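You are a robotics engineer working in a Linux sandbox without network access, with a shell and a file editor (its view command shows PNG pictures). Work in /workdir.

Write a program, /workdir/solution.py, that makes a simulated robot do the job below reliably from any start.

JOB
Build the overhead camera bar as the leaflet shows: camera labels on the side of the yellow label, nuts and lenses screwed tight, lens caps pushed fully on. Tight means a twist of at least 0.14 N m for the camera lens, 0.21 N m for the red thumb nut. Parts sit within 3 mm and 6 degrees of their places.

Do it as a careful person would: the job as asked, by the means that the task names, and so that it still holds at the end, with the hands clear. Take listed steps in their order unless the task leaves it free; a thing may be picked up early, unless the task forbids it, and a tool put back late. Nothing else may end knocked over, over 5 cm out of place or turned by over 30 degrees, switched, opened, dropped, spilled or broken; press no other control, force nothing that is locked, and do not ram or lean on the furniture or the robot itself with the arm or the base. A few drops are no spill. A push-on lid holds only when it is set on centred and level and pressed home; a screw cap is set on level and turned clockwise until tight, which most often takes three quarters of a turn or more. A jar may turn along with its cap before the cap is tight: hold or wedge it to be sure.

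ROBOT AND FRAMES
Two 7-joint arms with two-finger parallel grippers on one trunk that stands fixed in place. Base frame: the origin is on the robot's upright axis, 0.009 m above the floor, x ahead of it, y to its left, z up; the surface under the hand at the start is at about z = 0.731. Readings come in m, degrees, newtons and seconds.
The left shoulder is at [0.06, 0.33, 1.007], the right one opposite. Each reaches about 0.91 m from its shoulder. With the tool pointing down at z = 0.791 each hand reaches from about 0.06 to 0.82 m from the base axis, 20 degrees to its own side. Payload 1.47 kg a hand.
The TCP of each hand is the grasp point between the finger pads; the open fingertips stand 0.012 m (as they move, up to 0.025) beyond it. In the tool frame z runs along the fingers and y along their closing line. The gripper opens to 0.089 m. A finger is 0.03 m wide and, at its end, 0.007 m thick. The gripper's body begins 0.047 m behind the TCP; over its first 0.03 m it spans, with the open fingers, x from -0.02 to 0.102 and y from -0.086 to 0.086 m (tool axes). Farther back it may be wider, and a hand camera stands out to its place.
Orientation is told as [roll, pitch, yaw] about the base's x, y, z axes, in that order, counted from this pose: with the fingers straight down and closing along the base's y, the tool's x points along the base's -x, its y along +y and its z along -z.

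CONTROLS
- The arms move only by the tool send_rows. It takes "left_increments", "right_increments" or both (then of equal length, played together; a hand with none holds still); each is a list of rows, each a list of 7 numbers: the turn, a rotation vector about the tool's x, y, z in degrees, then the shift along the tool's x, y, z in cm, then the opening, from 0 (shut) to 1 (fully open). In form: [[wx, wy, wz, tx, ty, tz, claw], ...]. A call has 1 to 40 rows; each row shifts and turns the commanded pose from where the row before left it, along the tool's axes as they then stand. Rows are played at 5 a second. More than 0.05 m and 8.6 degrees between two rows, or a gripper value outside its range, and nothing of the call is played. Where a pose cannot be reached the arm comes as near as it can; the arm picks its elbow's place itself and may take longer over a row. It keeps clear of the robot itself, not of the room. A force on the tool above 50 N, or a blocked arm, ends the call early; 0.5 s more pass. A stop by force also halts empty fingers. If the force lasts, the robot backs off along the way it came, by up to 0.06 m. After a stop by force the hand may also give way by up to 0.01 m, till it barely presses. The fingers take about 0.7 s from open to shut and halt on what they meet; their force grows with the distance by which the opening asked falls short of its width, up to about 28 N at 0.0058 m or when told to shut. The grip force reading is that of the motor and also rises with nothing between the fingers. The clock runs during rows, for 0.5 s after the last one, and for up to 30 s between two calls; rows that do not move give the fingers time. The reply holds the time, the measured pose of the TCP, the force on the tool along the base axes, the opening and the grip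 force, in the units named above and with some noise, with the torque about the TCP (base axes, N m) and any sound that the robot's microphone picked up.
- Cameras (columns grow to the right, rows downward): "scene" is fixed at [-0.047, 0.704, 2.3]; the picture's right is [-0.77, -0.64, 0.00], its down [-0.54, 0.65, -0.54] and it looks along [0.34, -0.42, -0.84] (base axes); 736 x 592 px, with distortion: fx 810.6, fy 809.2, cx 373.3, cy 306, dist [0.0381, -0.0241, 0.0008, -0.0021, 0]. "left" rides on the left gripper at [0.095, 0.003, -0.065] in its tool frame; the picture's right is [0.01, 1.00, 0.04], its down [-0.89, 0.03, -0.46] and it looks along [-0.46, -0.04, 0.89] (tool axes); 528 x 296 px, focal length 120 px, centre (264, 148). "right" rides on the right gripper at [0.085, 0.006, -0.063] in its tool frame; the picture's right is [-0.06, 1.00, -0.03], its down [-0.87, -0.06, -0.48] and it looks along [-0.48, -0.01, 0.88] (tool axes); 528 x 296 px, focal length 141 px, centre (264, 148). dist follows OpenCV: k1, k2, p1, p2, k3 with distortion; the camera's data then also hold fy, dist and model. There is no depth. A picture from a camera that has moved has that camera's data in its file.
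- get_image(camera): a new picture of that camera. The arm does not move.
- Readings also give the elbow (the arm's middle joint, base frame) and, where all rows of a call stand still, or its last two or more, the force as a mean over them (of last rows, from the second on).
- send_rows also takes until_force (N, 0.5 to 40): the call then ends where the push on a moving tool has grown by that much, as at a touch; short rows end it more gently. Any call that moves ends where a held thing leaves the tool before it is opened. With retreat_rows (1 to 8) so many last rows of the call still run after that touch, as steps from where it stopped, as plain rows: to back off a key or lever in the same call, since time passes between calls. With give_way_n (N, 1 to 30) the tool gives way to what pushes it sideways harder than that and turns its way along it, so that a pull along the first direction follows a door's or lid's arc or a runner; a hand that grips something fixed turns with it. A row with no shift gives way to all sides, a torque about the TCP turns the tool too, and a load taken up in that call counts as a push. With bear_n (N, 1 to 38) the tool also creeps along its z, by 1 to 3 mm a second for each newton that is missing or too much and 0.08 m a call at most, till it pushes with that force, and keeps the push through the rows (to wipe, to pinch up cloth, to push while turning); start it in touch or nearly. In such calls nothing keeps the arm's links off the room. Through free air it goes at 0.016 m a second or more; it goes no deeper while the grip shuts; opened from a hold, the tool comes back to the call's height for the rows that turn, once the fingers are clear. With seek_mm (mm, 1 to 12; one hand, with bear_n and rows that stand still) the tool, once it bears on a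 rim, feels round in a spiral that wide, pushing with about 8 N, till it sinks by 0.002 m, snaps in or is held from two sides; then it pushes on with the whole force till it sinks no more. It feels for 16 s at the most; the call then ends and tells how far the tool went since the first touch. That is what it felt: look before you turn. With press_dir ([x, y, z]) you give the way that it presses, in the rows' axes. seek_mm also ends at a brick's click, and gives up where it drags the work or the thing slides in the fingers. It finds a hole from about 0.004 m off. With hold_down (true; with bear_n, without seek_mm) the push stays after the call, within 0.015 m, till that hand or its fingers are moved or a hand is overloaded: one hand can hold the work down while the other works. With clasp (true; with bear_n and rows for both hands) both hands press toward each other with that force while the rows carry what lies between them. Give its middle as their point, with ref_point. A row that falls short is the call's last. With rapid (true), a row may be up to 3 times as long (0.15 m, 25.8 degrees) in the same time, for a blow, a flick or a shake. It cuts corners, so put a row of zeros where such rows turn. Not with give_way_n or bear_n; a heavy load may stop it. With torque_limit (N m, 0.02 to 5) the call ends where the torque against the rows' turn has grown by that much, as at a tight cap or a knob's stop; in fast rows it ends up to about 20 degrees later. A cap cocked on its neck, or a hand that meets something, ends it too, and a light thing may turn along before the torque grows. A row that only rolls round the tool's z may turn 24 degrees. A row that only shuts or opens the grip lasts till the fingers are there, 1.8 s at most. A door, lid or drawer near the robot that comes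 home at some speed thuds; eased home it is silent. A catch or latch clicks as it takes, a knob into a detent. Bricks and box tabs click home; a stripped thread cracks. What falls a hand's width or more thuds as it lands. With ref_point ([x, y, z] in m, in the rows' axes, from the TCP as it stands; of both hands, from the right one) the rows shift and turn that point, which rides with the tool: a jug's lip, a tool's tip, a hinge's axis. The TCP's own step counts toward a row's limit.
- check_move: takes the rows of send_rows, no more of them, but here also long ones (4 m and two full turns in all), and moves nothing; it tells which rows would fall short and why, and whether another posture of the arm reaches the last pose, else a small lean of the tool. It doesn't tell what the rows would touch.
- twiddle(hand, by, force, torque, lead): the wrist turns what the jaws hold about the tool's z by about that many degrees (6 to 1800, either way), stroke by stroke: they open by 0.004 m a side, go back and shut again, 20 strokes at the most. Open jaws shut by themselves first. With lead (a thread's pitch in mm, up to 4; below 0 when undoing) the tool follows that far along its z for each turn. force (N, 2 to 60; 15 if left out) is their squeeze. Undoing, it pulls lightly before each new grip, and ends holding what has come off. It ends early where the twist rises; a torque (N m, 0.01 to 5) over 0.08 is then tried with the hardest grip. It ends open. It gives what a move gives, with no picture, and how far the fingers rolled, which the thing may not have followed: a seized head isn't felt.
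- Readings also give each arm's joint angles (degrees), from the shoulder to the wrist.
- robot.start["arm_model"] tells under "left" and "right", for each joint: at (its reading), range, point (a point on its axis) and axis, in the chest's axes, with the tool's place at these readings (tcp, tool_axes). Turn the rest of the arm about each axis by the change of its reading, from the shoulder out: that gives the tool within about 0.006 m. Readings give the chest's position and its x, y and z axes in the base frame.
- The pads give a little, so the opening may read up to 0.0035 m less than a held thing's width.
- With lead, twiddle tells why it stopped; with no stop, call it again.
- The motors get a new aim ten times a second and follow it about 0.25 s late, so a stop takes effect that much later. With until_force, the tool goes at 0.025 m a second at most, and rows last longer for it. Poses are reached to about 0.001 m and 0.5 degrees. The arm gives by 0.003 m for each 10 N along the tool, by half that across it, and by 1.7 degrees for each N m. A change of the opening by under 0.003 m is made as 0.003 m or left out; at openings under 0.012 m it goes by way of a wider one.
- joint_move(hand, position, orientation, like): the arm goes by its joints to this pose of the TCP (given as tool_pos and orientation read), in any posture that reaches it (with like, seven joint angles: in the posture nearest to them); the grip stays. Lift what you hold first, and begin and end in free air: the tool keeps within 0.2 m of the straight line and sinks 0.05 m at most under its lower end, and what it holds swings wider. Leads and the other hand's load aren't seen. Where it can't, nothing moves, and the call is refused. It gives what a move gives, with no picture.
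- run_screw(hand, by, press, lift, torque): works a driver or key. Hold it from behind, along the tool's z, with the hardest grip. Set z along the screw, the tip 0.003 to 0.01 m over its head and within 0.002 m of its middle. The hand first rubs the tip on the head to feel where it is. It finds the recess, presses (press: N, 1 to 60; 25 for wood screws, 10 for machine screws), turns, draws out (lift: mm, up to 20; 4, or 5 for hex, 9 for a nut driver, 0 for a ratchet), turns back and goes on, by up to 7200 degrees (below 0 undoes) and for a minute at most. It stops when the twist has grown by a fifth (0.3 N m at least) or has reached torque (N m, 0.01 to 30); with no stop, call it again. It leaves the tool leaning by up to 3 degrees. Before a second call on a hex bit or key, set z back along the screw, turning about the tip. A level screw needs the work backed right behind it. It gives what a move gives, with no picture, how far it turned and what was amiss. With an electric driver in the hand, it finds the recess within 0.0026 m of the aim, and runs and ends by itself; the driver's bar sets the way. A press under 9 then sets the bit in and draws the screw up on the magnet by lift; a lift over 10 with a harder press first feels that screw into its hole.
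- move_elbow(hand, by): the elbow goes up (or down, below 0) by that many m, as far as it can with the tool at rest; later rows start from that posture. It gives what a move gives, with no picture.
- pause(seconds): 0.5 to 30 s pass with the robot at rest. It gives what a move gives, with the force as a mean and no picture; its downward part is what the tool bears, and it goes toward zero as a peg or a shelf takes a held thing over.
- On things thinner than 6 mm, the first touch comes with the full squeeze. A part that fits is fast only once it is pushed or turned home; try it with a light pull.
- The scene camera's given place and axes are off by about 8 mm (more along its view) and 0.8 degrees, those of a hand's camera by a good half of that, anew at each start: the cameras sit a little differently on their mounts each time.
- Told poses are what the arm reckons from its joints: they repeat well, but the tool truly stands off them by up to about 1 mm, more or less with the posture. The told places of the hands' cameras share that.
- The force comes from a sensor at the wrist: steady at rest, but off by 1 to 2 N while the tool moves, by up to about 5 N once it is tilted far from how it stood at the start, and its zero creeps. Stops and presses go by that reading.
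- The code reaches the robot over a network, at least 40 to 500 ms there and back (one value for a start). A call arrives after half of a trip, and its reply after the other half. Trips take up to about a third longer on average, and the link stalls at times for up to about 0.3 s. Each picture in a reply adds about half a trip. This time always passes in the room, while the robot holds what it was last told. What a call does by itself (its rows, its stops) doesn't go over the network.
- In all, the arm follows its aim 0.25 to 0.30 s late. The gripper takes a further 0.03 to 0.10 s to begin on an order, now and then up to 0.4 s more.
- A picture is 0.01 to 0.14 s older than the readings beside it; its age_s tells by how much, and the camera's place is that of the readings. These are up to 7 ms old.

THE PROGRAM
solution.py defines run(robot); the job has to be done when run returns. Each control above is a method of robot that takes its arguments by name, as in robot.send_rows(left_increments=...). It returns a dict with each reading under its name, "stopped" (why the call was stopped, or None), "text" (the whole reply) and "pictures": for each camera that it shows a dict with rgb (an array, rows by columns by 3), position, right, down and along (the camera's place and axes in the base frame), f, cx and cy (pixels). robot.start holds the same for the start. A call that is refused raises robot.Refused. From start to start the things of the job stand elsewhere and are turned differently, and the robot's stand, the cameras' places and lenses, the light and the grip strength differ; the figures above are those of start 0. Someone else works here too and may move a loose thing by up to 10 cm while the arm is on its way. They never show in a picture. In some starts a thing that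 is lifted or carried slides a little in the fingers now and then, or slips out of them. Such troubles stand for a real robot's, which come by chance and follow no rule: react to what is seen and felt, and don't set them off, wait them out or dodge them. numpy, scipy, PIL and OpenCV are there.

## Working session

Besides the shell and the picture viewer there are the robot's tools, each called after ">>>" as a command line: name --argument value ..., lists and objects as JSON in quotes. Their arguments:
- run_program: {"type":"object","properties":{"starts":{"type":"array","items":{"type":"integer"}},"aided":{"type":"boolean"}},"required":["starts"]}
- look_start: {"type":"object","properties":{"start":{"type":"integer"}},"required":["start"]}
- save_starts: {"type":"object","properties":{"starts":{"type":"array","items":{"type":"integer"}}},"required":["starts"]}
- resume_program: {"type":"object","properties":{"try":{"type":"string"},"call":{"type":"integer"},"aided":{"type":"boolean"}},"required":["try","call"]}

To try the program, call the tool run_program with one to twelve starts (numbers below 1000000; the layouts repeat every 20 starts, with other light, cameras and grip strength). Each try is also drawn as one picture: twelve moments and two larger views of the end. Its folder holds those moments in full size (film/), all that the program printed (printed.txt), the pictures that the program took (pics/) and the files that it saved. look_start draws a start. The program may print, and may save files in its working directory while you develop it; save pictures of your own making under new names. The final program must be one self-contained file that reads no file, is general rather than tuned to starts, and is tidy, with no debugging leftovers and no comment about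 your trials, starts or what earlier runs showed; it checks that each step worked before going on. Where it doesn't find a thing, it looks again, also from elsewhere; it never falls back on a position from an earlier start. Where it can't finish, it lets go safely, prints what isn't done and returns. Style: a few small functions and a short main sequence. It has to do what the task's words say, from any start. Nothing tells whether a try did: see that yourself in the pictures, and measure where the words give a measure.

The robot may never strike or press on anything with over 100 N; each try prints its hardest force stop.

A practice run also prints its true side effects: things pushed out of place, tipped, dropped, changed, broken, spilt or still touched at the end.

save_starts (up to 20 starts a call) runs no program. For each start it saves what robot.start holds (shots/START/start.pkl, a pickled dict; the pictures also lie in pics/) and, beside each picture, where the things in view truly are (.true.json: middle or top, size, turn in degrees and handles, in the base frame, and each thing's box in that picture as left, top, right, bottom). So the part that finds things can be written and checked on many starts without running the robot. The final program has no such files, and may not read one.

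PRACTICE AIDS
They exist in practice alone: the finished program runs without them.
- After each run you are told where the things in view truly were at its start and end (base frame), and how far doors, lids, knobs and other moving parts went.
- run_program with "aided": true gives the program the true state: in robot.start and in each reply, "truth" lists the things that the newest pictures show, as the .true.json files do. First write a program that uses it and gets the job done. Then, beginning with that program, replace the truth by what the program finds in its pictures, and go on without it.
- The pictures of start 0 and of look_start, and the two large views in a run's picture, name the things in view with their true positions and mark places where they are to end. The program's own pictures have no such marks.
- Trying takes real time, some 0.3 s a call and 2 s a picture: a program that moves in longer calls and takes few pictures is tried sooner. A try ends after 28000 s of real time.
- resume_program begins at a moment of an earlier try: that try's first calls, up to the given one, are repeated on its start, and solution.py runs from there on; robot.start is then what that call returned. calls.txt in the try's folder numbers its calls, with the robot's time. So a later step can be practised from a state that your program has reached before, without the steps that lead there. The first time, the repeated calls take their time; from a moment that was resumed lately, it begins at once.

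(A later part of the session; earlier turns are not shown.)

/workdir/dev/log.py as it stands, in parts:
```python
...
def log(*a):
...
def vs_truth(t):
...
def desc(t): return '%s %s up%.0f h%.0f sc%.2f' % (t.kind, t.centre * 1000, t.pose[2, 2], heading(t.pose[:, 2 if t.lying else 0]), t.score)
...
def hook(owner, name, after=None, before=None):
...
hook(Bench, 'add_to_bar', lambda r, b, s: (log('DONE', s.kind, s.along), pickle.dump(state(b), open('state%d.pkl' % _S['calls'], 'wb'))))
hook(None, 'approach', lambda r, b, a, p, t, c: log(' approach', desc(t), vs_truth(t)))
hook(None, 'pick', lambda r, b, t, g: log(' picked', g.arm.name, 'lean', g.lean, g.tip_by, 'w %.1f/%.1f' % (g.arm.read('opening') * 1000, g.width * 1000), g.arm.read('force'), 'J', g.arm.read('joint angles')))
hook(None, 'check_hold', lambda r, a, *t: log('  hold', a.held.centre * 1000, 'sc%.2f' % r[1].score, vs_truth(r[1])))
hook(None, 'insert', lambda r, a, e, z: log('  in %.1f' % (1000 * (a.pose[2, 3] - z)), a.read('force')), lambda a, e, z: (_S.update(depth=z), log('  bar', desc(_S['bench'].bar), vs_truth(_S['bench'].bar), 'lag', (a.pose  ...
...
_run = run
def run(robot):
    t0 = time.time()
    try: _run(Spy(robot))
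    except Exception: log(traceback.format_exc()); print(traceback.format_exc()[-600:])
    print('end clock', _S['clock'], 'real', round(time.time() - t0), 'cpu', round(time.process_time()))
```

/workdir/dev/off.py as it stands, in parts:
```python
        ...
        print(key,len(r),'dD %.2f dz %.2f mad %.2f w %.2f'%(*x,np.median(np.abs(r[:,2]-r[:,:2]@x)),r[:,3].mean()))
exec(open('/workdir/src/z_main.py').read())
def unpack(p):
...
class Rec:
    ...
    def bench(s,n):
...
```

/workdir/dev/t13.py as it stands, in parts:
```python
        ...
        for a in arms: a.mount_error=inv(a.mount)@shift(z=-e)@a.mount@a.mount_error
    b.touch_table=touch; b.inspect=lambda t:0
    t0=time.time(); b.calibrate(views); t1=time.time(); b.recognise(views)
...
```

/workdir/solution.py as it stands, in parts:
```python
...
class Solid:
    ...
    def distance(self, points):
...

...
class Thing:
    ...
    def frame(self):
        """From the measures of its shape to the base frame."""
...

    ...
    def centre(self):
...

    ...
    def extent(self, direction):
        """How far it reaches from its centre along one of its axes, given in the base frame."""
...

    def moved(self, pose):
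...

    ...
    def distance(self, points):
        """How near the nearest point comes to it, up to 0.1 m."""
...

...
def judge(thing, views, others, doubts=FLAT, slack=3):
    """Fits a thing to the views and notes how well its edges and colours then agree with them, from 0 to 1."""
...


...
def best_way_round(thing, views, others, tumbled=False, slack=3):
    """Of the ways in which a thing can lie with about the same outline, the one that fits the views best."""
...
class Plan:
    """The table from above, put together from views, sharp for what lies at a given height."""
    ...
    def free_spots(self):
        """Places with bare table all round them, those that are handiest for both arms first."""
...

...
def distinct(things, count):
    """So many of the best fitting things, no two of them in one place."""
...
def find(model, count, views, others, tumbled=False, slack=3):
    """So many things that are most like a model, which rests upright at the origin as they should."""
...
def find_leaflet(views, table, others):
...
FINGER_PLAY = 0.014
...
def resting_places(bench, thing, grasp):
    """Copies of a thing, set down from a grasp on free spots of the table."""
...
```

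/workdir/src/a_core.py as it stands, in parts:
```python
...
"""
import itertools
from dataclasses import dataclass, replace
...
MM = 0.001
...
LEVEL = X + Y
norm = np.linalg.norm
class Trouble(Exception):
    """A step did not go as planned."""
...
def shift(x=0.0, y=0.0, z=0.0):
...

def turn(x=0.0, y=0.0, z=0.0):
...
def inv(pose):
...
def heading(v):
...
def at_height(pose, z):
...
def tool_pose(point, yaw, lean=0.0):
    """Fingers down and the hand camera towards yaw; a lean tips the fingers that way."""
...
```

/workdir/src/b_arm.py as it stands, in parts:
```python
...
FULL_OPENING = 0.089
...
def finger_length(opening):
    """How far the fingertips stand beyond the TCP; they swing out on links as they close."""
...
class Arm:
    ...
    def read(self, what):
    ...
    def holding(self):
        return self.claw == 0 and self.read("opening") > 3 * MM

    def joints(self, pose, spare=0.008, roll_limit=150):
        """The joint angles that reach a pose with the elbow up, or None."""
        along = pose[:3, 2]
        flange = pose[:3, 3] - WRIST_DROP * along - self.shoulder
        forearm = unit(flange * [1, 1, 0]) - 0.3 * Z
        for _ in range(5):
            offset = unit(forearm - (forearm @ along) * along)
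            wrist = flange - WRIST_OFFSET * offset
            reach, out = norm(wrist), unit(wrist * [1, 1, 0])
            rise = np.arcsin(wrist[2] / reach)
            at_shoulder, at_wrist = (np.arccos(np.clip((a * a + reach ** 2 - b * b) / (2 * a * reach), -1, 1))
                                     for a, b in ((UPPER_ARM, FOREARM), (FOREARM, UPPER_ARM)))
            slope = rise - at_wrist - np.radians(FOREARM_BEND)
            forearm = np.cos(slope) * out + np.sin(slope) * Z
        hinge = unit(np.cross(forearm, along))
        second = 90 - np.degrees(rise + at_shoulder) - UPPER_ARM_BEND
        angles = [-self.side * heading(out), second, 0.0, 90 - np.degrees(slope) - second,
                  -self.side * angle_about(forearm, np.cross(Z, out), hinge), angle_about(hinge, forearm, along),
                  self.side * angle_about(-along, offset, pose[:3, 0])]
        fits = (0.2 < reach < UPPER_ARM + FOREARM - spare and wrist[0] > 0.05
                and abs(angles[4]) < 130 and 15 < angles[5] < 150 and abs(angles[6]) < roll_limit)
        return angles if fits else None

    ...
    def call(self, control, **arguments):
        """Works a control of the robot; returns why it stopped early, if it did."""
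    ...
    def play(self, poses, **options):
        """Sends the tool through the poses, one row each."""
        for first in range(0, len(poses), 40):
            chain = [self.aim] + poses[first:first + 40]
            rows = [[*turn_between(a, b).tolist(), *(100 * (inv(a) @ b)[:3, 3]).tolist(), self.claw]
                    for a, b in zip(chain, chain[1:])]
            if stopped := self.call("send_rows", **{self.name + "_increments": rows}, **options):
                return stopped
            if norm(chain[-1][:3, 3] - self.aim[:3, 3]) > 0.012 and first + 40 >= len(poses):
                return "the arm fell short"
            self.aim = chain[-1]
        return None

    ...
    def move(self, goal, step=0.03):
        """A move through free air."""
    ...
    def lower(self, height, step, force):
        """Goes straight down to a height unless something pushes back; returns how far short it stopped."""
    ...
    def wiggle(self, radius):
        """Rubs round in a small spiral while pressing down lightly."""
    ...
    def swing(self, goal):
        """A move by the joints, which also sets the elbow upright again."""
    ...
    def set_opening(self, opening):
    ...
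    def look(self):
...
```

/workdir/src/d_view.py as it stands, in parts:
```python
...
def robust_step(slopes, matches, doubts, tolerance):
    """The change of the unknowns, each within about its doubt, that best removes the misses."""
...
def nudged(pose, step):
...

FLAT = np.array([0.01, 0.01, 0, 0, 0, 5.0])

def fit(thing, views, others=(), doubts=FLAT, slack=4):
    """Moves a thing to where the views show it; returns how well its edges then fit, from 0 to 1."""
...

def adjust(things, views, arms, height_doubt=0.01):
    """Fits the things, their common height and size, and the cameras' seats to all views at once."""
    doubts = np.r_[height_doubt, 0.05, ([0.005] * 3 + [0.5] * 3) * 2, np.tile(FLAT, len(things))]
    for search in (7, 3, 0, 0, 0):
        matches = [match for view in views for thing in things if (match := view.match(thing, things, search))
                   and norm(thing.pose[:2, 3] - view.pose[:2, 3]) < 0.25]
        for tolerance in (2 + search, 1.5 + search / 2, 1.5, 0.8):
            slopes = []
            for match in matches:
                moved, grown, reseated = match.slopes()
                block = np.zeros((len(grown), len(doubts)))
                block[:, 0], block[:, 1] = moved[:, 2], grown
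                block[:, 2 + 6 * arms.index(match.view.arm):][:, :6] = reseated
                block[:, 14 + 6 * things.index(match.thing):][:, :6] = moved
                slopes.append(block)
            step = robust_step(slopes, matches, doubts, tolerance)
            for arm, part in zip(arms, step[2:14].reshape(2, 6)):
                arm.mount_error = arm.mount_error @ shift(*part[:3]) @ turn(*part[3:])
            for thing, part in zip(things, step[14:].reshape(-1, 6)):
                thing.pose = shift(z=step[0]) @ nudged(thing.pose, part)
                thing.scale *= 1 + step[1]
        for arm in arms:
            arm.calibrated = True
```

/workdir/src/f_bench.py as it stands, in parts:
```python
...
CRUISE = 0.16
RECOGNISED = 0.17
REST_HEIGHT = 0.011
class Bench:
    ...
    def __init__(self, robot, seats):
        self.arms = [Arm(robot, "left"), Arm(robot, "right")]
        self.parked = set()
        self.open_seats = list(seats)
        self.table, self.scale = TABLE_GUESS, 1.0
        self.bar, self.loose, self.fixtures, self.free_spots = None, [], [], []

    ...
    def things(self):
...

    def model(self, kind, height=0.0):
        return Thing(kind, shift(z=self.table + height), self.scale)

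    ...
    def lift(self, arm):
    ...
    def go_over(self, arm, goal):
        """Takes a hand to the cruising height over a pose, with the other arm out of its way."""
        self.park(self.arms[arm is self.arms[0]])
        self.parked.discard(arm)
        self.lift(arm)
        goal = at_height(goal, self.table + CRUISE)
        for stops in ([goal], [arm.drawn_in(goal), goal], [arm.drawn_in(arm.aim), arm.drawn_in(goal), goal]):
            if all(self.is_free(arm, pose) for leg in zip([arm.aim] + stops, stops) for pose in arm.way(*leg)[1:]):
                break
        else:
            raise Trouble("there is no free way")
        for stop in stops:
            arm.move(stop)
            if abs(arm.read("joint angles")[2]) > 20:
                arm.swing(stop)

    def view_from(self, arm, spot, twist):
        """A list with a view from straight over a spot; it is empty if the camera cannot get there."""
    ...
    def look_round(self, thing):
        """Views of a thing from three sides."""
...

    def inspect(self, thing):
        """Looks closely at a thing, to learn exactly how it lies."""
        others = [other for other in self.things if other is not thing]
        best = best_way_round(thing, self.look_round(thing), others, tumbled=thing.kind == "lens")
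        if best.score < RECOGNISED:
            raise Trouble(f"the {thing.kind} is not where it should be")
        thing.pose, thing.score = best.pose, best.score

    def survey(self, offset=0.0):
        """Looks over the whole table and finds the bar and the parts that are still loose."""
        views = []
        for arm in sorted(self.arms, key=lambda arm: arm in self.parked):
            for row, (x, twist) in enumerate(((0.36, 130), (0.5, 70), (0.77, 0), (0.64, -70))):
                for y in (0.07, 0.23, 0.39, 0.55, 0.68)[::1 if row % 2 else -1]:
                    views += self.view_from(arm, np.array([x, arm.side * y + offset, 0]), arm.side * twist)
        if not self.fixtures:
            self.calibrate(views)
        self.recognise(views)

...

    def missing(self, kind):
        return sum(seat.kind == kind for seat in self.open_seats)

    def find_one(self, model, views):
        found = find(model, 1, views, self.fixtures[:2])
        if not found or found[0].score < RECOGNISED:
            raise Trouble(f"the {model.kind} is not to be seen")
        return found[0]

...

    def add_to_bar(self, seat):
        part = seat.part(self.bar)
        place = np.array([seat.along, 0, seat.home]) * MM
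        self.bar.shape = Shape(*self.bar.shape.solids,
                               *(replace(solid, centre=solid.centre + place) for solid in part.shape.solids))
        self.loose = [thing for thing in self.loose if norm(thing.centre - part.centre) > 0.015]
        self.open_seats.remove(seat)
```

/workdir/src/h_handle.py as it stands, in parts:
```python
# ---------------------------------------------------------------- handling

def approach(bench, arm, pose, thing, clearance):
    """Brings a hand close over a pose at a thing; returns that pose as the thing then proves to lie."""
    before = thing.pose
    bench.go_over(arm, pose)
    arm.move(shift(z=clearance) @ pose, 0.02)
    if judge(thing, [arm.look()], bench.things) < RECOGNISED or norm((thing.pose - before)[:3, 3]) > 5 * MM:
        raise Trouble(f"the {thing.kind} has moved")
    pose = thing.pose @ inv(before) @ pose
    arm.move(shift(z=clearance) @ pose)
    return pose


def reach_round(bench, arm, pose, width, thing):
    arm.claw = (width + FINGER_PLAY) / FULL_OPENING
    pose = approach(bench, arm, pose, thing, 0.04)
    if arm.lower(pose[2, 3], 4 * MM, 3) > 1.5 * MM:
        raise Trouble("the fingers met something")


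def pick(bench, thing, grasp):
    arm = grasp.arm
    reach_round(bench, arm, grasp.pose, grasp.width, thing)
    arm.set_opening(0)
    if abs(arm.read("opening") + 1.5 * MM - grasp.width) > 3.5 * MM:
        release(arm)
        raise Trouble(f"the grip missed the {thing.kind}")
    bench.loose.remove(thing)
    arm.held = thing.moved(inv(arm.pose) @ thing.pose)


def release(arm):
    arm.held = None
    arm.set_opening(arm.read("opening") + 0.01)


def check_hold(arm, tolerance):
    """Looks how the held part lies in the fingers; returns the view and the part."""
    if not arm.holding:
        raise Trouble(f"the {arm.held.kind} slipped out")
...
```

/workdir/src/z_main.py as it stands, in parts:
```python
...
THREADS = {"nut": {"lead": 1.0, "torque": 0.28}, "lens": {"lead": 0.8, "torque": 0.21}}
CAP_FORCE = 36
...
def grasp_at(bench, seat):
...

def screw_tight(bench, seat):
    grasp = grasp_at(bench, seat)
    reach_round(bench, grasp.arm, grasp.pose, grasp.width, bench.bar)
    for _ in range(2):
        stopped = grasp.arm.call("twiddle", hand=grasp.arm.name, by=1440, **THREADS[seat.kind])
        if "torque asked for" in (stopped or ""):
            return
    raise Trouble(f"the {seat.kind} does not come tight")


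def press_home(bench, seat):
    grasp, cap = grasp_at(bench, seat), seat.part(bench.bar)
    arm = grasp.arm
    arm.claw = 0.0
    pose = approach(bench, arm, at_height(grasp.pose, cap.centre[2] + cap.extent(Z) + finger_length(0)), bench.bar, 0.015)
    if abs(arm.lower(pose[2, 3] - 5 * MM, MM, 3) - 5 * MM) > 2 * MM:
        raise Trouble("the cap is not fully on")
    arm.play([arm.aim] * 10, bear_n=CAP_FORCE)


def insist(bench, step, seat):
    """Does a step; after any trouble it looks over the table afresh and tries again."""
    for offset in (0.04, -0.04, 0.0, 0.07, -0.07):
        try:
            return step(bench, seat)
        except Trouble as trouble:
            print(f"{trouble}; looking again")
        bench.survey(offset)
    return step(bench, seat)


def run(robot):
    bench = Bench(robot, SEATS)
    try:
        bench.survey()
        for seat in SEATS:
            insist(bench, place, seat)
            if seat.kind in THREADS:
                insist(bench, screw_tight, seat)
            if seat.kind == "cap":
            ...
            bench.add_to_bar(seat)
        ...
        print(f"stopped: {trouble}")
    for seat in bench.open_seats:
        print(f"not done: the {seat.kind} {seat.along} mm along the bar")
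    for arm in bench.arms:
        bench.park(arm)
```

View /workdir/tmp/m.png

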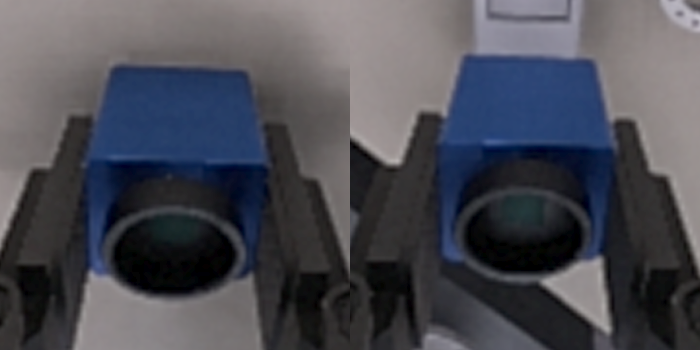

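```bash
cd /workdir && python3 - <<'EOF'
def sub(p,*pairs):
    p='/workdir/'+p; s=open(p).read()
    for a,b in pairs:
        assert a in s,(p,a); s=s.replace(a,b)
    open(p,'w').write(s)
open('/workdir/dev/sub.py','w').write('''def sub(p,*pairs):
    p='/workdir/'+p; s=open(p).read()
    for a,b in pairs:
        assert a in s,(p,a); s=s.replace(a,b)
    open(p,'w').write(s)
def cut(p,a,b,new):
    """replace from the start of a up to (not including) b"""
    p='/workdir/'+p; s=open(p).read(); i=s.index(a); j=s.index(b,i) if b else len(s)
    open(p,'w').write(s[:i]+new+s[j:])
''')
exec(open('/workdir/dev/sub.py').read())
cut('src/d_view.py','def adjust(',None,'''def adjust(things, views, arms):
    """Fits the things, their common size and the cameras' seats on the hands to all views at once."""
    doubts = np.r_[0.05, ([0.005] * 3 + [0.5] * 3) * 2, np.tile(FLAT, len(things))]
    for search in (7, 3, 0, 0, 0):
        matches = [match for view in views for thing in things
                   if norm((thing.centre - view.eye)[:2]) < 0.25 and (match := view.match(thing, things, search))]
        for tolerance in (2 + search, 1.5 + search / 2, 1.5, 0.8):
            slopes = []
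            for match in matches:
                block = np.zeros((len(match.points), len(doubts)))
                of_arm, of_thing = 1 + 6 * arms.index(match.view.arm), 13 + 6 * things.index(match.thing)
                block[:, of_thing:of_thing + 6], block[:, 0], block[:, of_arm:of_arm + 6] = match.slopes()
                slopes.append(block)
            step = robust_step(slopes, matches, doubts, tolerance)
            for arm, part in zip(arms, step[1:13].reshape(2, 6)):
                arm.mount_error = arm.mount_error @ shift(*part[:3]) @ turn(*part[3:])
            for thing, part in zip(things, step[13:].reshape(-1, 6)):
                thing.pose = nudged(thing.pose, part)
                thing.scale *= 1 + step[0]
    for arm in arms:
        arm.calibrated = True


''')
sub('src/d_view.py',('FLAT = np.array([0.01, 0.01, 0, 0, 0, 5.0])','FLAT, UP_AND_DOWN = np.array([[0.01, 0.01, 0, 0, 0, 5], [0, 0, 0.01, 0, 0, 0]])'))
sub('src/b_arm.py',('and wrist[0] > 0.05\n','and wrist[0] > 0.05\n                and norm((flange + self.shoulder)[:2]) > 0.26\n'))
cut('src/f_bench.py','    def inspect(','    def survey(','''    def inspect(self, thing, may_have_fallen=False):
        """Looks closely at a thing to learn how it lies; if it is gone, looks nearby, and then all over."""
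        views, others = self.look_round(thing), [other for other in self.things if other is not thing]
        best = best_way_round(thing, views, others, tumbled=may_have_fallen or thing.kind == "lens")
        if views and (best.score < CERTAIN or thing.kind in ("bar", "plate") or may_have_fallen):
            best = distinct([best] + self.search(thing, 1, views, others, may_have_fallen), 1)[0]
        if best.score < RECOGNISED:
            self.survey()
            raise Trouble(f"the {thing.kind} was not where it should be")
        thing.pose, thing.score = best.pose, best.score
        if self.bar.distance(thing.centre) < 0.03:
            fit(self.bar, views, self.things)

''')
cut('src/f_bench.py','    def survey(','    def missing(','''    def survey(self):
        """Looks over the whole table, from new places each time, for the bar and the parts that are still loose."""
        views, offset = [], next(self.survey_offsets)
        for arm in sorted(self.arms, key=lambda arm: arm in self.parked):
            for row, (x, twist) in enumerate(((0.36, 130), (0.5, 70), (0.77, 0), (0.64, -70))):
                for y in (0.07, 0.23, 0.39, 0.55, 0.68)[::1 if row % 2 else -1]:
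                    views += self.view_from(arm, np.array([x, arm.side * y + offset, 0]), arm.side * twist)
        if not self.fixtures:
            self.calibrate(views)
        self.recognise(views)

    def calibrate(self, views):
        """Measures the size of the kit, the cameras' seats and the table's height, and finds what stands fixed."""
        def easily_seen(slack):
            return [thing for kind in ("camera", "cap", "nut", "ring light")
                    for thing in find(self.model(kind), self.missing(kind), views, [], slack=slack)]

        if len(things := easily_seen(slack=7)) < 4:
            raise Trouble("the kit is not to be seen")
        adjust(things, views, self.arms)
        self.scale, self.free_spots = things[0].scale, Plan(views, self.table).free_spots()
        self.touch_table()
        self.bar = self.find_one(self.model("bar"), views)
        adjust([self.bar] + easily_seen(slack=3), views, self.arms)
        self.scale = self.bar.scale
        plate = self.find_one(self.model("plate"), views)
        leaflet = find_leaflet(views, self.table, [plate, self.bar])
        self.fixtures = [leaflet, Thing("leaflet stand", leaflet.pose, 1.05), Thing("plate rest", plate.pose, self.scale)]

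    def touch_table(self):
        """Feels for the table top: the pictures tell only how high the cameras are over it."""
        arm = min(self.arms, key=lambda arm: arm in self.parked)
        pose = tool_pose(self.free_spots[0] + finger_length(0) * Z, heading(self.free_spots[0] - arm.shoulder))
        arm.claw = 0.0
        self.go_over(arm, pose)
        arm.move(shift(z=0.04) @ pose)
        if not arm.lower(pose[2, 3] - 0.04, MM, 2.5):
            raise Trouble("the table is not to be felt")
        error = arm.pose[2, 3] - pose[2, 3]
        self.lift(arm)
        self.table += error
        for each in self.arms:
            each.mount_error = inv(each.mount) @ shift(z=-error) @ each.mount @ each.mount_error

''')
cut('src/f_bench.py','    def find_one(','    def add_to_bar(','''    def search(self, like, count, views, others, may_have_fallen=False):
        """So many things like a given one: lying in the usual way or, failing that, in any other."""
        others, found = [other for other in others if other.kind != "plate rest"], []
        for tumbled in (False, like.kind != "bar"):
            if sum(thing.score > CERTAIN for thing in found) < count or may_have_fallen:
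                model = like.moved(shift(z=self.table + REST_HEIGHT * (like.kind == "plate" and not tumbled)))
                found = distinct(found + find(model, count, views, others, tumbled), count)
        return found

    def find_one(self, like, views):
        found = self.search(like, 1, views, self.fixtures)
        if not found or found[0].score < RECOGNISED:
            raise Trouble(f"the {like.kind} is not to be seen")
        return found[0]

    def recognise(self, views):
        self.bar, self.loose = self.find_one(self.bar, views), []
        for kind in ("plate", "camera", "cap", "nut", "lens", "ring light", "spacer"):
            found = self.search(self.model(kind), self.missing(kind), views, self.things)
            if kind == self.open_seats[0].kind:
                found.append(best_way_round(self.open_seats[0].part(self.bar), views, self.things))
            self.loose += [thing for thing in distinct(found, self.missing(kind)) if thing.score > RECOGNISED]

''')
sub('src/f_bench.py',('RECOGNISED = 0.17','RECOGNISED, CERTAIN = 0.17, 0.27'),
 ('''    def model(self, kind, height=0.0):
        return Thing(kind, shift(z=self.table + height), self.scale)''','''    def model(self, kind):
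        return Thing(kind, shift(z=self.table), self.scale)'''),
 ('''        self.open_seats = list(seats)
''','''        self.open_seats = list(seats)
        self.survey_offsets = itertools.cycle((0, 0.05, -0.05))
'''),
 ('''[2]) > 20:
                arm.swing(stop)''','''[2]) > 28:
                with contextlib.suppress(Trouble):
                    arm.swing(stop)'''))
sub('src/a_core.py',('import itertools','import contextlib\nimport itertools'))
open('/workdir/src/h_handle.py','w').write('''# ---------------------------------------------------------------- handling

def approach(bench, arm, pose, thing, clearance):
    """Brings a hand close over a pose at a thing, and makes sure that the thing is still there."""
    bench.go_over(arm, pose)
    arm.move(shift(z=clearance) @ pose, 0.02)
    seen = thing.moved(thing.pose)
    judge(seen, [arm.look()], [other for other in bench.things if other is not thing])
    if seen.score < RECOGNISED or norm(seen.centre - thing.centre) > 3 * MM:
        raise Trouble(f"the {thing.kind} has moved")
    return seen


def reach_round(bench, grasp, thing):
    grasp.arm.claw = (grasp.width + FINGER_PLAY) / FULL_OPENING
    approach(bench, grasp.arm, grasp.pose, thing, 0.04)
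    if grasp.arm.lower(grasp.pose[2, 3], 4 * MM, 3) > 1.5 * MM:
        raise Trouble("the fingers met something")


def pick(bench, thing, grasp):
    arm = grasp.arm
    reach_round(bench, grasp, thing)
    arm.set_opening(0)
    if abs(arm.read("opening") + MM - grasp.width) > 3.5 * MM:
        release(arm)
        raise Trouble(f"the grip missed the {thing.kind}")
    bench.loose.remove(thing)
    held = thing.moved(inv(arm.pose) @ thing.pose)
    arm.held = held.moved(shift(y=-held.centre[1]) @ held.pose)


def release(arm):
    arm.held = None
    arm.set_opening(arm.read("opening") + 0.01)


def look_in_hand(arm, held, doubts):
    """Takes a view and fits a held part to it; returns the view and the part, in the tool's frame."""
    view = arm.look()
    part = held.moved(view.tool @ held.pose)
    judge(part, [view], [], doubts, slack=8)
    part.pose = inv(view.tool) @ part.pose
    return view, part


def set_down(bench, arm, goal):
    pose = goal.pose @ inv(arm.held.pose)
    bench.go_over(arm, pose)
    arm.move(shift(z=0.025) @ pose, 0.02)
    arm.lower(pose[2, 3] - 3 * MM, 1.5 * MM, 2)
    if not arm.holding:
        raise Trouble(f"the {goal.kind} slipped out")
    release(arm)
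    bench.loose.append(goal)


def insert(arm, entry, rest):
    """Feels the held part on to the work, which it meets with the tool at one height and rests on at the other."""
    unloaded = arm.read("force")
    for radius in np.array([1.5, 1.5, 2, 2.5, 3, 3]) * MM:
        if not arm.lower(max(min(entry, arm.aim[2, 3]) - 5 * MM, rest - 2 * MM), 0.6 * MM, 2):
            arm.lower(rest - 2 * MM, 1.5 * MM, 3)
        if not arm.holding:
            break
        if arm.pose[2, 3] < rest + 1.5 * MM:
            return
        arm.wiggle(radius)
        arm.play([shift(*np.clip(arm.read("force") - unloaded, -3, 3) * LEVEL * 0.4 * MM) @ arm.aim])
    raise Trouble(f"the {arm.held.kind} does not go on")


def put_in_seat(bench, arm, goal, seat):
    on_bar, depth = inv(bench.bar.pose) @ goal.pose, (seat.entry - seat.rest) * MM * bench.scale
    _, at_first = look_in_hand(arm, arm.held, FLAT)
    bench.go_over(arm, goal.pose @ inv(arm.held.pose))
    views = []
    for clearance in (0.015, 0.004):
        view, now = look_in_hand(arm, at_first, UP_AND_DOWN)
        views.append(view)
        if now.score < 0.5 * at_first.score:
            raise Trouble(f"the {goal.kind} has turned in the fingers")
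        if judge(bench.bar, views, bench.things + [now.moved(view.tool @ now.pose)]) < RECOGNISED:
            raise Trouble("the bar has moved")
        goal.pose = bench.bar.pose @ on_bar
        pose = goal.pose @ inv(now.pose @ inv(at_first.pose) @ arm.held.pose)
        arm.move(at_height(pose, arm.aim[2, 3]))
        if arm.lower(pose[2, 3] + depth + clearance, 5 * MM, 4):
            raise Trouble(f"the {goal.kind} met something")
    insert(arm, pose[2, 3] + depth, pose[2, 3])
    release(arm)
    bench.loose.append(goal)


def carry(bench, thing, grasp, goal, seat):
    """Takes a thing to a seat or, with none given, to a place on the table; it never ends holding it."""
    arm = grasp.arm
    pick(bench, thing, grasp)
    try:
        if seat:
            put_in_seat(bench, arm, goal, seat)
        else:
            set_down(bench, arm, goal)
    except Trouble:
        bench.lift(arm)
        if arm.holding:
            set_down(bench, arm, next(resting_places(bench, thing, grasp), thing))
        else:
            arm.held = None
            bench.loose.append(thing.moved(shift(*(arm.pose[:3, 3] - thing.centre) * LEVEL) @ thing.pose))
            bench.inspect(bench.loose[-1], may_have_fallen=True)
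        raise


''')
sub('src/b_arm.py',('''        return self.claw == 0 and self.read("opening") > 3 * MM''','''        return bool(self.held) and self.read("opening") > 2 * self.held.extent(Y) - 6 * MM'''))
cut('src/z_main.py','def screw_tight','def run(','''def screw_tight(bench, seat):
    grasp = grasp_at(bench, seat)
    reach_round(bench, grasp, bench.bar)
    for _ in range(2):
        stopped = grasp.arm.call("twiddle", hand=grasp.arm.name, by=1440, **THREADS[seat.kind])
        if "torque asked for" in (stopped or ""):
            return
    raise Trouble(f"the {seat.kind} does not come tight")


def press_home(bench, seat):
    grasp, cap = grasp_at(bench, seat), seat.part(bench.bar)
    arm, on_top = grasp.arm, cap.centre[2] + cap.extent(Z) + finger_length(0)
    arm.claw = 0.0
    approach(bench, arm, at_height(grasp.pose, on_top), bench.bar, 0.012)
    arm.lower(on_top - 3 * MM, MM, 3)
    arm.play([arm.aim] * 15, bear_n=CAP_FORCE)
    if abs(arm.pose[2, 3] - on_top) > 2.5 * MM:
        raise Trouble("the cap is not fully on")


def insist(bench, step, seat):
    """Does a step; after any trouble it looks at the bar afresh and tries again."""
    for _ in range(7):
        try:
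            return step(bench, seat)
        except Trouble as trouble:
            print(f"{seat.kind}: {trouble}; trying again")
        with contextlib.suppress(Trouble):
            bench.inspect(bench.bar)
    return step(bench, seat)


''')
sub('src/z_main.py',('''        bench.survey()
''','''        bench.survey()
        bench.inspect(bench.bar)
'''),('''    for seat in bench.open_seats:
        print(f"not done: the {seat.kind} {seat.along} mm along the bar")
''','''        print("not done:", ", ".join(seat.kind for seat in bench.open_seats))
'''))
sub('src/b_arm.py',('''            self.aim = chain[-1]
''','''            if "bear_n" not in options:
                self.aim = chain[-1]
'''))
sub('dev/log.py',("log(' approach', desc(t), vs_truth(t))","log(' approach', (r.centre - t.centre) @ a.aim[:3, :3] * 1000, 'sc%.2f' % r.score)"),
("hook(None, 'check_hold', lambda r, a, *t: log('  hold', a.held.centre * 1000, 'sc%.2f' % r[1].score, vs_truth(r[1])))","hook(None, 'look_in_hand', lambda r, a, *t: log('  hold', r[1].centre * 1000, 'sc%.2f' % r[1].score, vs_truth(r[1].moved(r[0].tool @ r[1].pose))))"))
EOF
./build.sh src/z_main.py dev/log.py; python3 -m pyflakes solution.py 2>&1 | head; sed -i 's/b.touch_table=touch; b.inspect=lambda t:0/b.touch_table=touch/' dev/t13.py; dev/par.sh dev/t13.py 40 28 | cut -c1-330
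```

```text
1335 solution.py
python3.13: No module named pyflakes
  pass1 0  dz -9.8 s 0.985 25 [0.4004 0.0762 0.74  ]
40 21s 18s [array([ 0. , -0.3, -0.2, -0.1, -0.1, -0. ]), array([ 0.4, -0. ,  0.2, -0. , -0. ,  0. ])] s 0.998
   17 bar0.50:ok pla0.61:ok cam0.40:ok cam0.40:ok cam0.39:ok cap0.57:ok cap0.56:ok cap0.48:ok nut0.43:? nut0.40:? len0.58:ok len0.54:ok len0.53:ok rin0.73:ok rin0.51:ok rin0.39:ok spa0.41:ok spa0.35:ok
  pass1 0  dz 4.7 s 0.993 25 [ 0.4068 -0.0207  0.74  ]
28 22s 19s [array([ 0.1,  0.7, -0.1,  0.2,  0. ,  0.1]), array([ 0.1, -0.1,  0. , -0. ,  0. , -0. ])] s 1.000
   17 bar0.50:ok pla0.56:ok cam0.41:ok cam0.40:ok cam0.38:ok cap0.63:ok cap0.59:ok cap0.58:ok nut0.39:? nut0.38:? len0.50:ok len0.49:ok len0.47:ok rin0.77:ok rin0.76:ok rin0.68:ok spa0.57:ok spa0.51:ok
```

>>> run_program --starts '[101,102,103,107]' --aided true

```text
start 101: the program ran to its end; ended at 794 s after 430 calls; force stops 0; side effects: none; picture: runs/023_start101/film.png
truly, at the start (base frame, m): camera bar middle [0.463, 0.062, 0.779], turned 90.0 degrees; clamp plate middle [0.729, 0.068, 0.758], turned 94.0 degrees; blue camera middle [0.44, 0.324, 0.766], turned 168.0 degrees; ring light middle [0.648, 0.073, 0.751], turned 110.0 degrees; orange lens cap middle [0.758, -0.18, 0.75], turned 61.0 degrees; blue camera middle [0.507, 0.277, 0.766], turned -117.0 degrees; ring light middle [0.775, 0.131, 0.751], turned 94.0 degrees; orange lens cap middle [0.549, -0.268, 0.75], turned -147.0 degrees; blue camera middle [0.606, 0.134, 0.766], turned 108.0 degrees; ring light middle [0.602, -0.458, 0.751], turned -33.0 degrees; orange lens cap middle [0.654, -0.03, 0.75], turned -118.0 degrees; bar spacer middle [0.654, 0.296, 0.759], turned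 -53.0 degrees; bar spacer middle [0.583, 0.187, 0.759], turned -65.0 degrees; camera lens middle [0.588, 0.342, 0.76], turned 108.0 degrees; camera lens middle [0.67, 0.407, 0.76], turned -50.0 degrees; camera lens middle [0.547, 0.4, 0.76], turned -14.0 degrees
truly, at the end (base frame, m): camera bar middle [0.463, 0.063, 0.779], turned 90.0 degrees; clamp plate middle [0.733, 0.072, 0.758], turned 95.0 degrees; blue camera middle [0.463, 0.183, 0.779], turned 90.0 degrees; ring light middle [0.648, 0.073, 0.751], turned 110.0 degrees; orange lens cap middle [0.758, -0.18, 0.75], turned 61.0 degrees; blue camera middle [0.463, 0.063, 0.779], turned 90.0 degrees; ring light middle [0.78, 0.131, 0.751], turned 94.0 degrees; orange lens cap middle [0.549, -0.268, 0.75], turned -147.0 degrees; blue camera middle [0.463, -0.057, 0.779], turned 90.0 degrees; ring light middle [0.602, -0.458, 0.751], turned -33.0 degrees; orange lens cap middle [0.654, -0.03, 0.75], turned -118.0 degrees; bar spacer middle [0.463, 0.122, 0.778], turned -73.0 degrees; bar spacer middle [0.463, 0.003, 0.778], turned -85.0 degrees; camera lens middle [0.588, 0.342, 0.76], turned 108.0 degrees; camera lens middle [0.67, 0.407, 0.76], turned -50.0 degrees; camera lens middle [0.547, 0.4, 0.76], turned -14.0 degrees
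spacer: the spacer has moved; trying again
plate: the bar has moved; trying again
plate: the bar has moved; trying again
plate: the bar has moved; trying again
plate: the bar has moved; trying again
plate: the bar has moved; trying again
rn step(bench, seat)
  File "solution.py", line 1310, in f
    try: r = inner(*a, **k)
             ~~~~~^^^^^^^^^
  File "solution.py", line 1208, in place
    carry(bench, thing, grasp, goal, seating and seat)
    ~~~~~^^^^^^^^^^^^^^^^^^^^^^^^^^^^^^^^^^^^^^^^^^^^^
  File "solution.py", line 1176, in carry
    bench.inspect(bench.loose[-1], may_have_fallen=True)
    ~~~~~~~~~~~~~^^^^^^^^^^^^^^^^^^^^^^^^^^^^^^^^^^^^^^^
  File "solution.py", line 1314, in f
    if after: after(r, *a, **k)
              ~~~~~^^^^^^^^^^^^
TypeError: <lambda>() got an unexpected keyword argument 'may_have_fallen'

end clock 794.1 real 601 cpu 91

start 102: the program ran to its end; ended at 273 s after 146 calls; force stops 0; side effects: none; picture: runs/023_start102/film.png
truly, at the start (base frame, m): camera bar middle [0.612, 0.075, 0.772], turned -90.0 degrees; clamp plate middle [0.691, 0.07, 0.749], turned 92.0 degrees; blue camera middle [0.764, 0.278, 0.758], turned 102.0 degrees; ring light middle [0.594, -0.154, 0.742], turned 15.0 degrees; orange lens cap middle [0.709, -0.319, 0.741], turned -43.0 degrees; blue camera middle [0.597, 0.543, 0.758], turned 84.0 degrees; ring light middle [0.449, -0.12, 0.742], turned 63.0 degrees; orange lens cap middle [0.52, -0.313, 0.741], turned 32.0 degrees; blue camera middle [0.504, 0.365, 0.758], turned -88.0 degrees; ring light middle [0.615, -0.259, 0.742], turned 146.0 degrees; orange lens cap middle [0.732, -0.175, 0.741], turned -17.0 degrees; bar spacer middle [0.684, 0.431, 0.751],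 turned 116.0 degrees; bar spacer middle [0.72, 0.372, 0.751], turned -72.0 degrees; camera lens middle [0.587, 0.384, 0.752], turned -64.0 degrees; camera lens middle [0.468, 0.159, 0.752], turned -141.0 degrees; camera lens middle [0.411, 0.333, 0.752], turned 169.0 degrees
truly, at the end (base frame, m): camera bar middle [0.612, 0.075, 0.772], turned -90.0 degrees; clamp plate middle [0.691, 0.07, 0.749], turned 92.0 degrees; blue camera middle [0.613, 0.204, 0.772], turned -90.0 degrees; ring light middle [0.594, -0.154, 0.742], turned 15.0 degrees; orange lens cap middle [0.709, -0.319, 0.741], turned -43.0 degrees; blue camera middle [0.597, 0.543, 0.758], turned 84.0 degrees; ring light middle [0.449, -0.12, 0.742], turned 63.0 degrees; orange lens cap middle [0.52, -0.313, 0.741], turned 32.0 degrees; blue camera middle [0.504, 0.365, 0.758], turned -88.0 degrees; ring light middle [0.615, -0.259, 0.742], turned 146.0 degrees; orange lens cap middle [0.732, -0.175, 0.741], turned -17.0 degrees; bar spacer middle [0.684, 0.431, 0.751], turned 116.0 degrees; bar spacer middle [0.72, 0.372, 0.751], turned -72.0 degrees; camera lens middle [0.587, 0.384, 0.752], turned -64.0 degrees; camera lens middle [0.468, 0.159, 0.752], turned -141.0 degrees; camera lens middle [0.411, 0.333, 0.752], turned 169.0 degrees
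camera: the camera has moved; trying again
rn step(bench, seat)
  File "solution.py", line 1310, in f
    try: r = inner(*a, **k)
             ~~~~~^^^^^^^^^
  File "solution.py", line 1208, in place
    carry(bench, thing, grasp, goal, seating and seat)
    ~~~~~^^^^^^^^^^^^^^^^^^^^^^^^^^^^^^^^^^^^^^^^^^^^^
  File "solution.py", line 1176, in carry
    bench.inspect(bench.loose[-1], may_have_fallen=True)
    ~~~~~~~~~~~~~^^^^^^^^^^^^^^^^^^^^^^^^^^^^^^^^^^^^^^^
  File "solution.py", line 1314, in f
    if after: after(r, *a, **k)
              ~~~~~^^^^^^^^^^^^
TypeError: <lambda>() got an unexpected keyword argument 'may_have_fallen'

end clock 272.4 real 241 cpu 59

start 103: the program ran to its end; ended at 676 s after 331 calls; force stops 0; side effects: none; picture: runs/023_start103/film.png
truly, at the start (base frame, m): camera bar middle [0.44, -0.018, 0.769], turned 49.0 degrees; clamp plate middle [0.644, 0.008, 0.75], turned -99.0 degrees; blue camera middle [0.495, 0.314, 0.756], turned 58.0 degrees; ring light middle [0.716, -0.402, 0.741], turned 136.0 degrees; orange lens cap middle [0.41, -0.278, 0.741], turned -5.0 degrees; blue camera middle [0.729, 0.408, 0.756], turned -36.0 degrees; ring light middle [0.53, -0.273, 0.741], turned 73.0 degrees; orange lens cap middle [0.637, -0.479, 0.741], turned 171.0 degrees; blue camera middle [0.587, 0.299, 0.756], turned -141.0 degrees; ring light middle [0.433, -0.168, 0.741], turned 158.0 degrees; orange lens cap middle [0.512, -0.187, 0.741], turned -75.0 degrees; bar spacer middle [0.771, 0.283, 0.749], turned -38.0 degrees; bar spacer middle [0.582, 0.18, 0.749], turned 64.0 degrees; camera lens middle [0.378, 0.331, 0.75], turned -69.0 degrees; camera lens middle [0.479, 0.426, 0.75], turned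 -54.0 degrees; camera lens middle [0.583, 0.224, 0.75], turned -147.0 degrees
truly, at the end (base frame, m): camera bar middle [0.44, -0.017, 0.769], turned 50.0 degrees; clamp plate middle [0.644, 0.008, 0.75], turned -99.0 degrees; blue camera middle [0.362, -0.108, 0.769], turned 50.0 degrees; ring light middle [0.716, -0.402, 0.741], turned 136.0 degrees; orange lens cap middle [0.41, -0.278, 0.741], turned -5.0 degrees; blue camera middle [0.518, 0.074, 0.769], turned 50.0 degrees; ring light middle [0.53, -0.273, 0.741], turned 73.0 degrees; orange lens cap middle [0.637, -0.479, 0.741], turned 171.0 degrees; blue camera middle [0.44, -0.017, 0.769], turned 50.0 degrees; ring light middle [0.433, -0.168, 0.741], turned 158.0 degrees; orange lens cap middle [0.512, -0.187, 0.741], turned -75.0 degrees; bar spacer middle [0.771, 0.283, 0.749], turned -38.0 degrees; bar spacer middle [0.401, -0.062, 0.768], turned 100.0 degrees; camera lens middle [0.378, 0.331, 0.75], turned -69.0 degrees; camera lens middle [0.479, 0.426, 0.75], turned -54.0 degrees; camera lens middle [0.583, 0.224, 0.75], turned -147.0 degrees
spacer: the spacer cannot be brought to its place; trying again
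spacer: the spacer cannot be brought to its place; trying again
spacer: the spacer cannot be brought to its place; trying again
spacer: the spacer cannot be brought to its place; trying again
spacer: the spacer cannot be brought to its place; trying again
spacer: the spacer cannot be brought to its place; trying again
spacer: the spacer cannot be brought to its place; trying again
stopped: the spacer cannot be brought to its place
not done: spacer, plate, nut, nut, lens, lens, lens, ring light, ring light, ring light, cap, cap, cap
end clock 676.1 real 504 cpu 87

start 107: the program ran to its end; ended at 1169 s after 593 calls; force stops 0; side effects: none; picture: runs/023_start107/film.png
truly, at the start (base frame, m): camera bar middle [0.624, -0.288, 0.768], turned -102.0 degrees; clamp plate middle [0.704, -0.272, 0.749], turned 78.0 degrees; blue camera middle [0.745, -0.032, 0.755], turned 176.0 degrees; ring light middle [0.447, -0.422, 0.741], turned 75.0 degrees; orange lens cap middle [0.552, -0.482, 0.74], turned 17.0 degrees; blue camera middle [0.704, 0.146, 0.755], turned 87.0 degrees; ring light middle [0.478, -0.695, 0.741], turned 146.0 degrees; orange lens cap middle [0.586, -0.732, 0.74], turned -99.0 degrees; blue camera middle [0.757, 0.077, 0.755], turned -101.0 degrees; ring light middle [0.786, -0.306, 0.741], turned -163.0 degrees; orange lens cap middle [0.749, -0.426, 0.74], turned 73.0 degrees; bar spacer middle [0.822, -0.18, 0.748], turned -175.0 degrees; bar spacer middle [0.628, 0.185, 0.748], turned 166.0 degrees; camera lens middle [0.642, -0.008, 0.749], turned 78.0 degrees; camera lens middle [0.514, 0.117, 0.749], turned -177.0 degrees; camera lens middle [0.513, -0.078, 0.749], turned 158.0 degrees
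truly, at the end (base frame, m): camera bar middle [0.624, -0.288, 0.768], turned -102.0 degrees; clamp plate middle [0.706, -0.266, 0.749], turned 78.0 degrees; blue camera middle [0.648, -0.174, 0.768], turned -102.0 degrees; ring light middle [0.447, -0.422, 0.741], turned 75.0 degrees; orange lens cap middle [0.552, -0.482, 0.74], turned 17.0 degrees; blue camera middle [0.6, -0.404, 0.768], turned -102.0 degrees; ring light middle [0.478, -0.695, 0.741], turned 146.0 degrees; orange lens cap middle [0.586, -0.732, 0.74], turned -99.0 degrees; blue camera middle [0.625, -0.288, 0.768], turned -102.0 degrees; ring light middle [0.786, -0.306, 0.741], turned -163.0 degrees; orange lens cap middle [0.749, -0.426, 0.74], turned 73.0 degrees; bar spacer middle [0.637, -0.231, 0.767], turned 61.0 degrees; bar spacer middle [0.613, -0.346, 0.767], turned 93.0 degrees; camera lens middle [0.642, -0.008, 0.749], turned 78.0 degrees; camera lens middle [0.514, 0.117, 0.749], turned -177.0 degrees; camera lens middle [0.513, -0.078, 0.749], turned 158.0 degrees
camera: the camera has moved; trying again
camera: the camera was not where it should be; trying again
plate: the bar has moved; trying again
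plate: the bar has moved; trying again
plate: the bar has moved; trying again
rn step(bench, seat)
  File "solution.py", line 1310, in f
    try: r = inner(*a, **k)
             ~~~~~^^^^^^^^^
  File "solution.py", line 1208, in place
    carry(bench, thing, grasp, goal, seating and seat)
    ~~~~~^^^^^^^^^^^^^^^^^^^^^^^^^^^^^^^^^^^^^^^^^^^^^
  File "solution.py", line 1176, in carry
    bench.inspect(bench.loose[-1], may_have_fallen=True)
    ~~~~~~~~~~~~~^^^^^^^^^^^^^^^^^^^^^^^^^^^^^^^^^^^^^^^
  File "solution.py", line 1314, in f
    if after: after(r, *a, **k)
              ~~~~~^^^^^^^^^^^^
TypeError: <lambda>() got an unexpected keyword argument 'may_have_fallen'

end clock 1168.9 real 802 cpu 112
```

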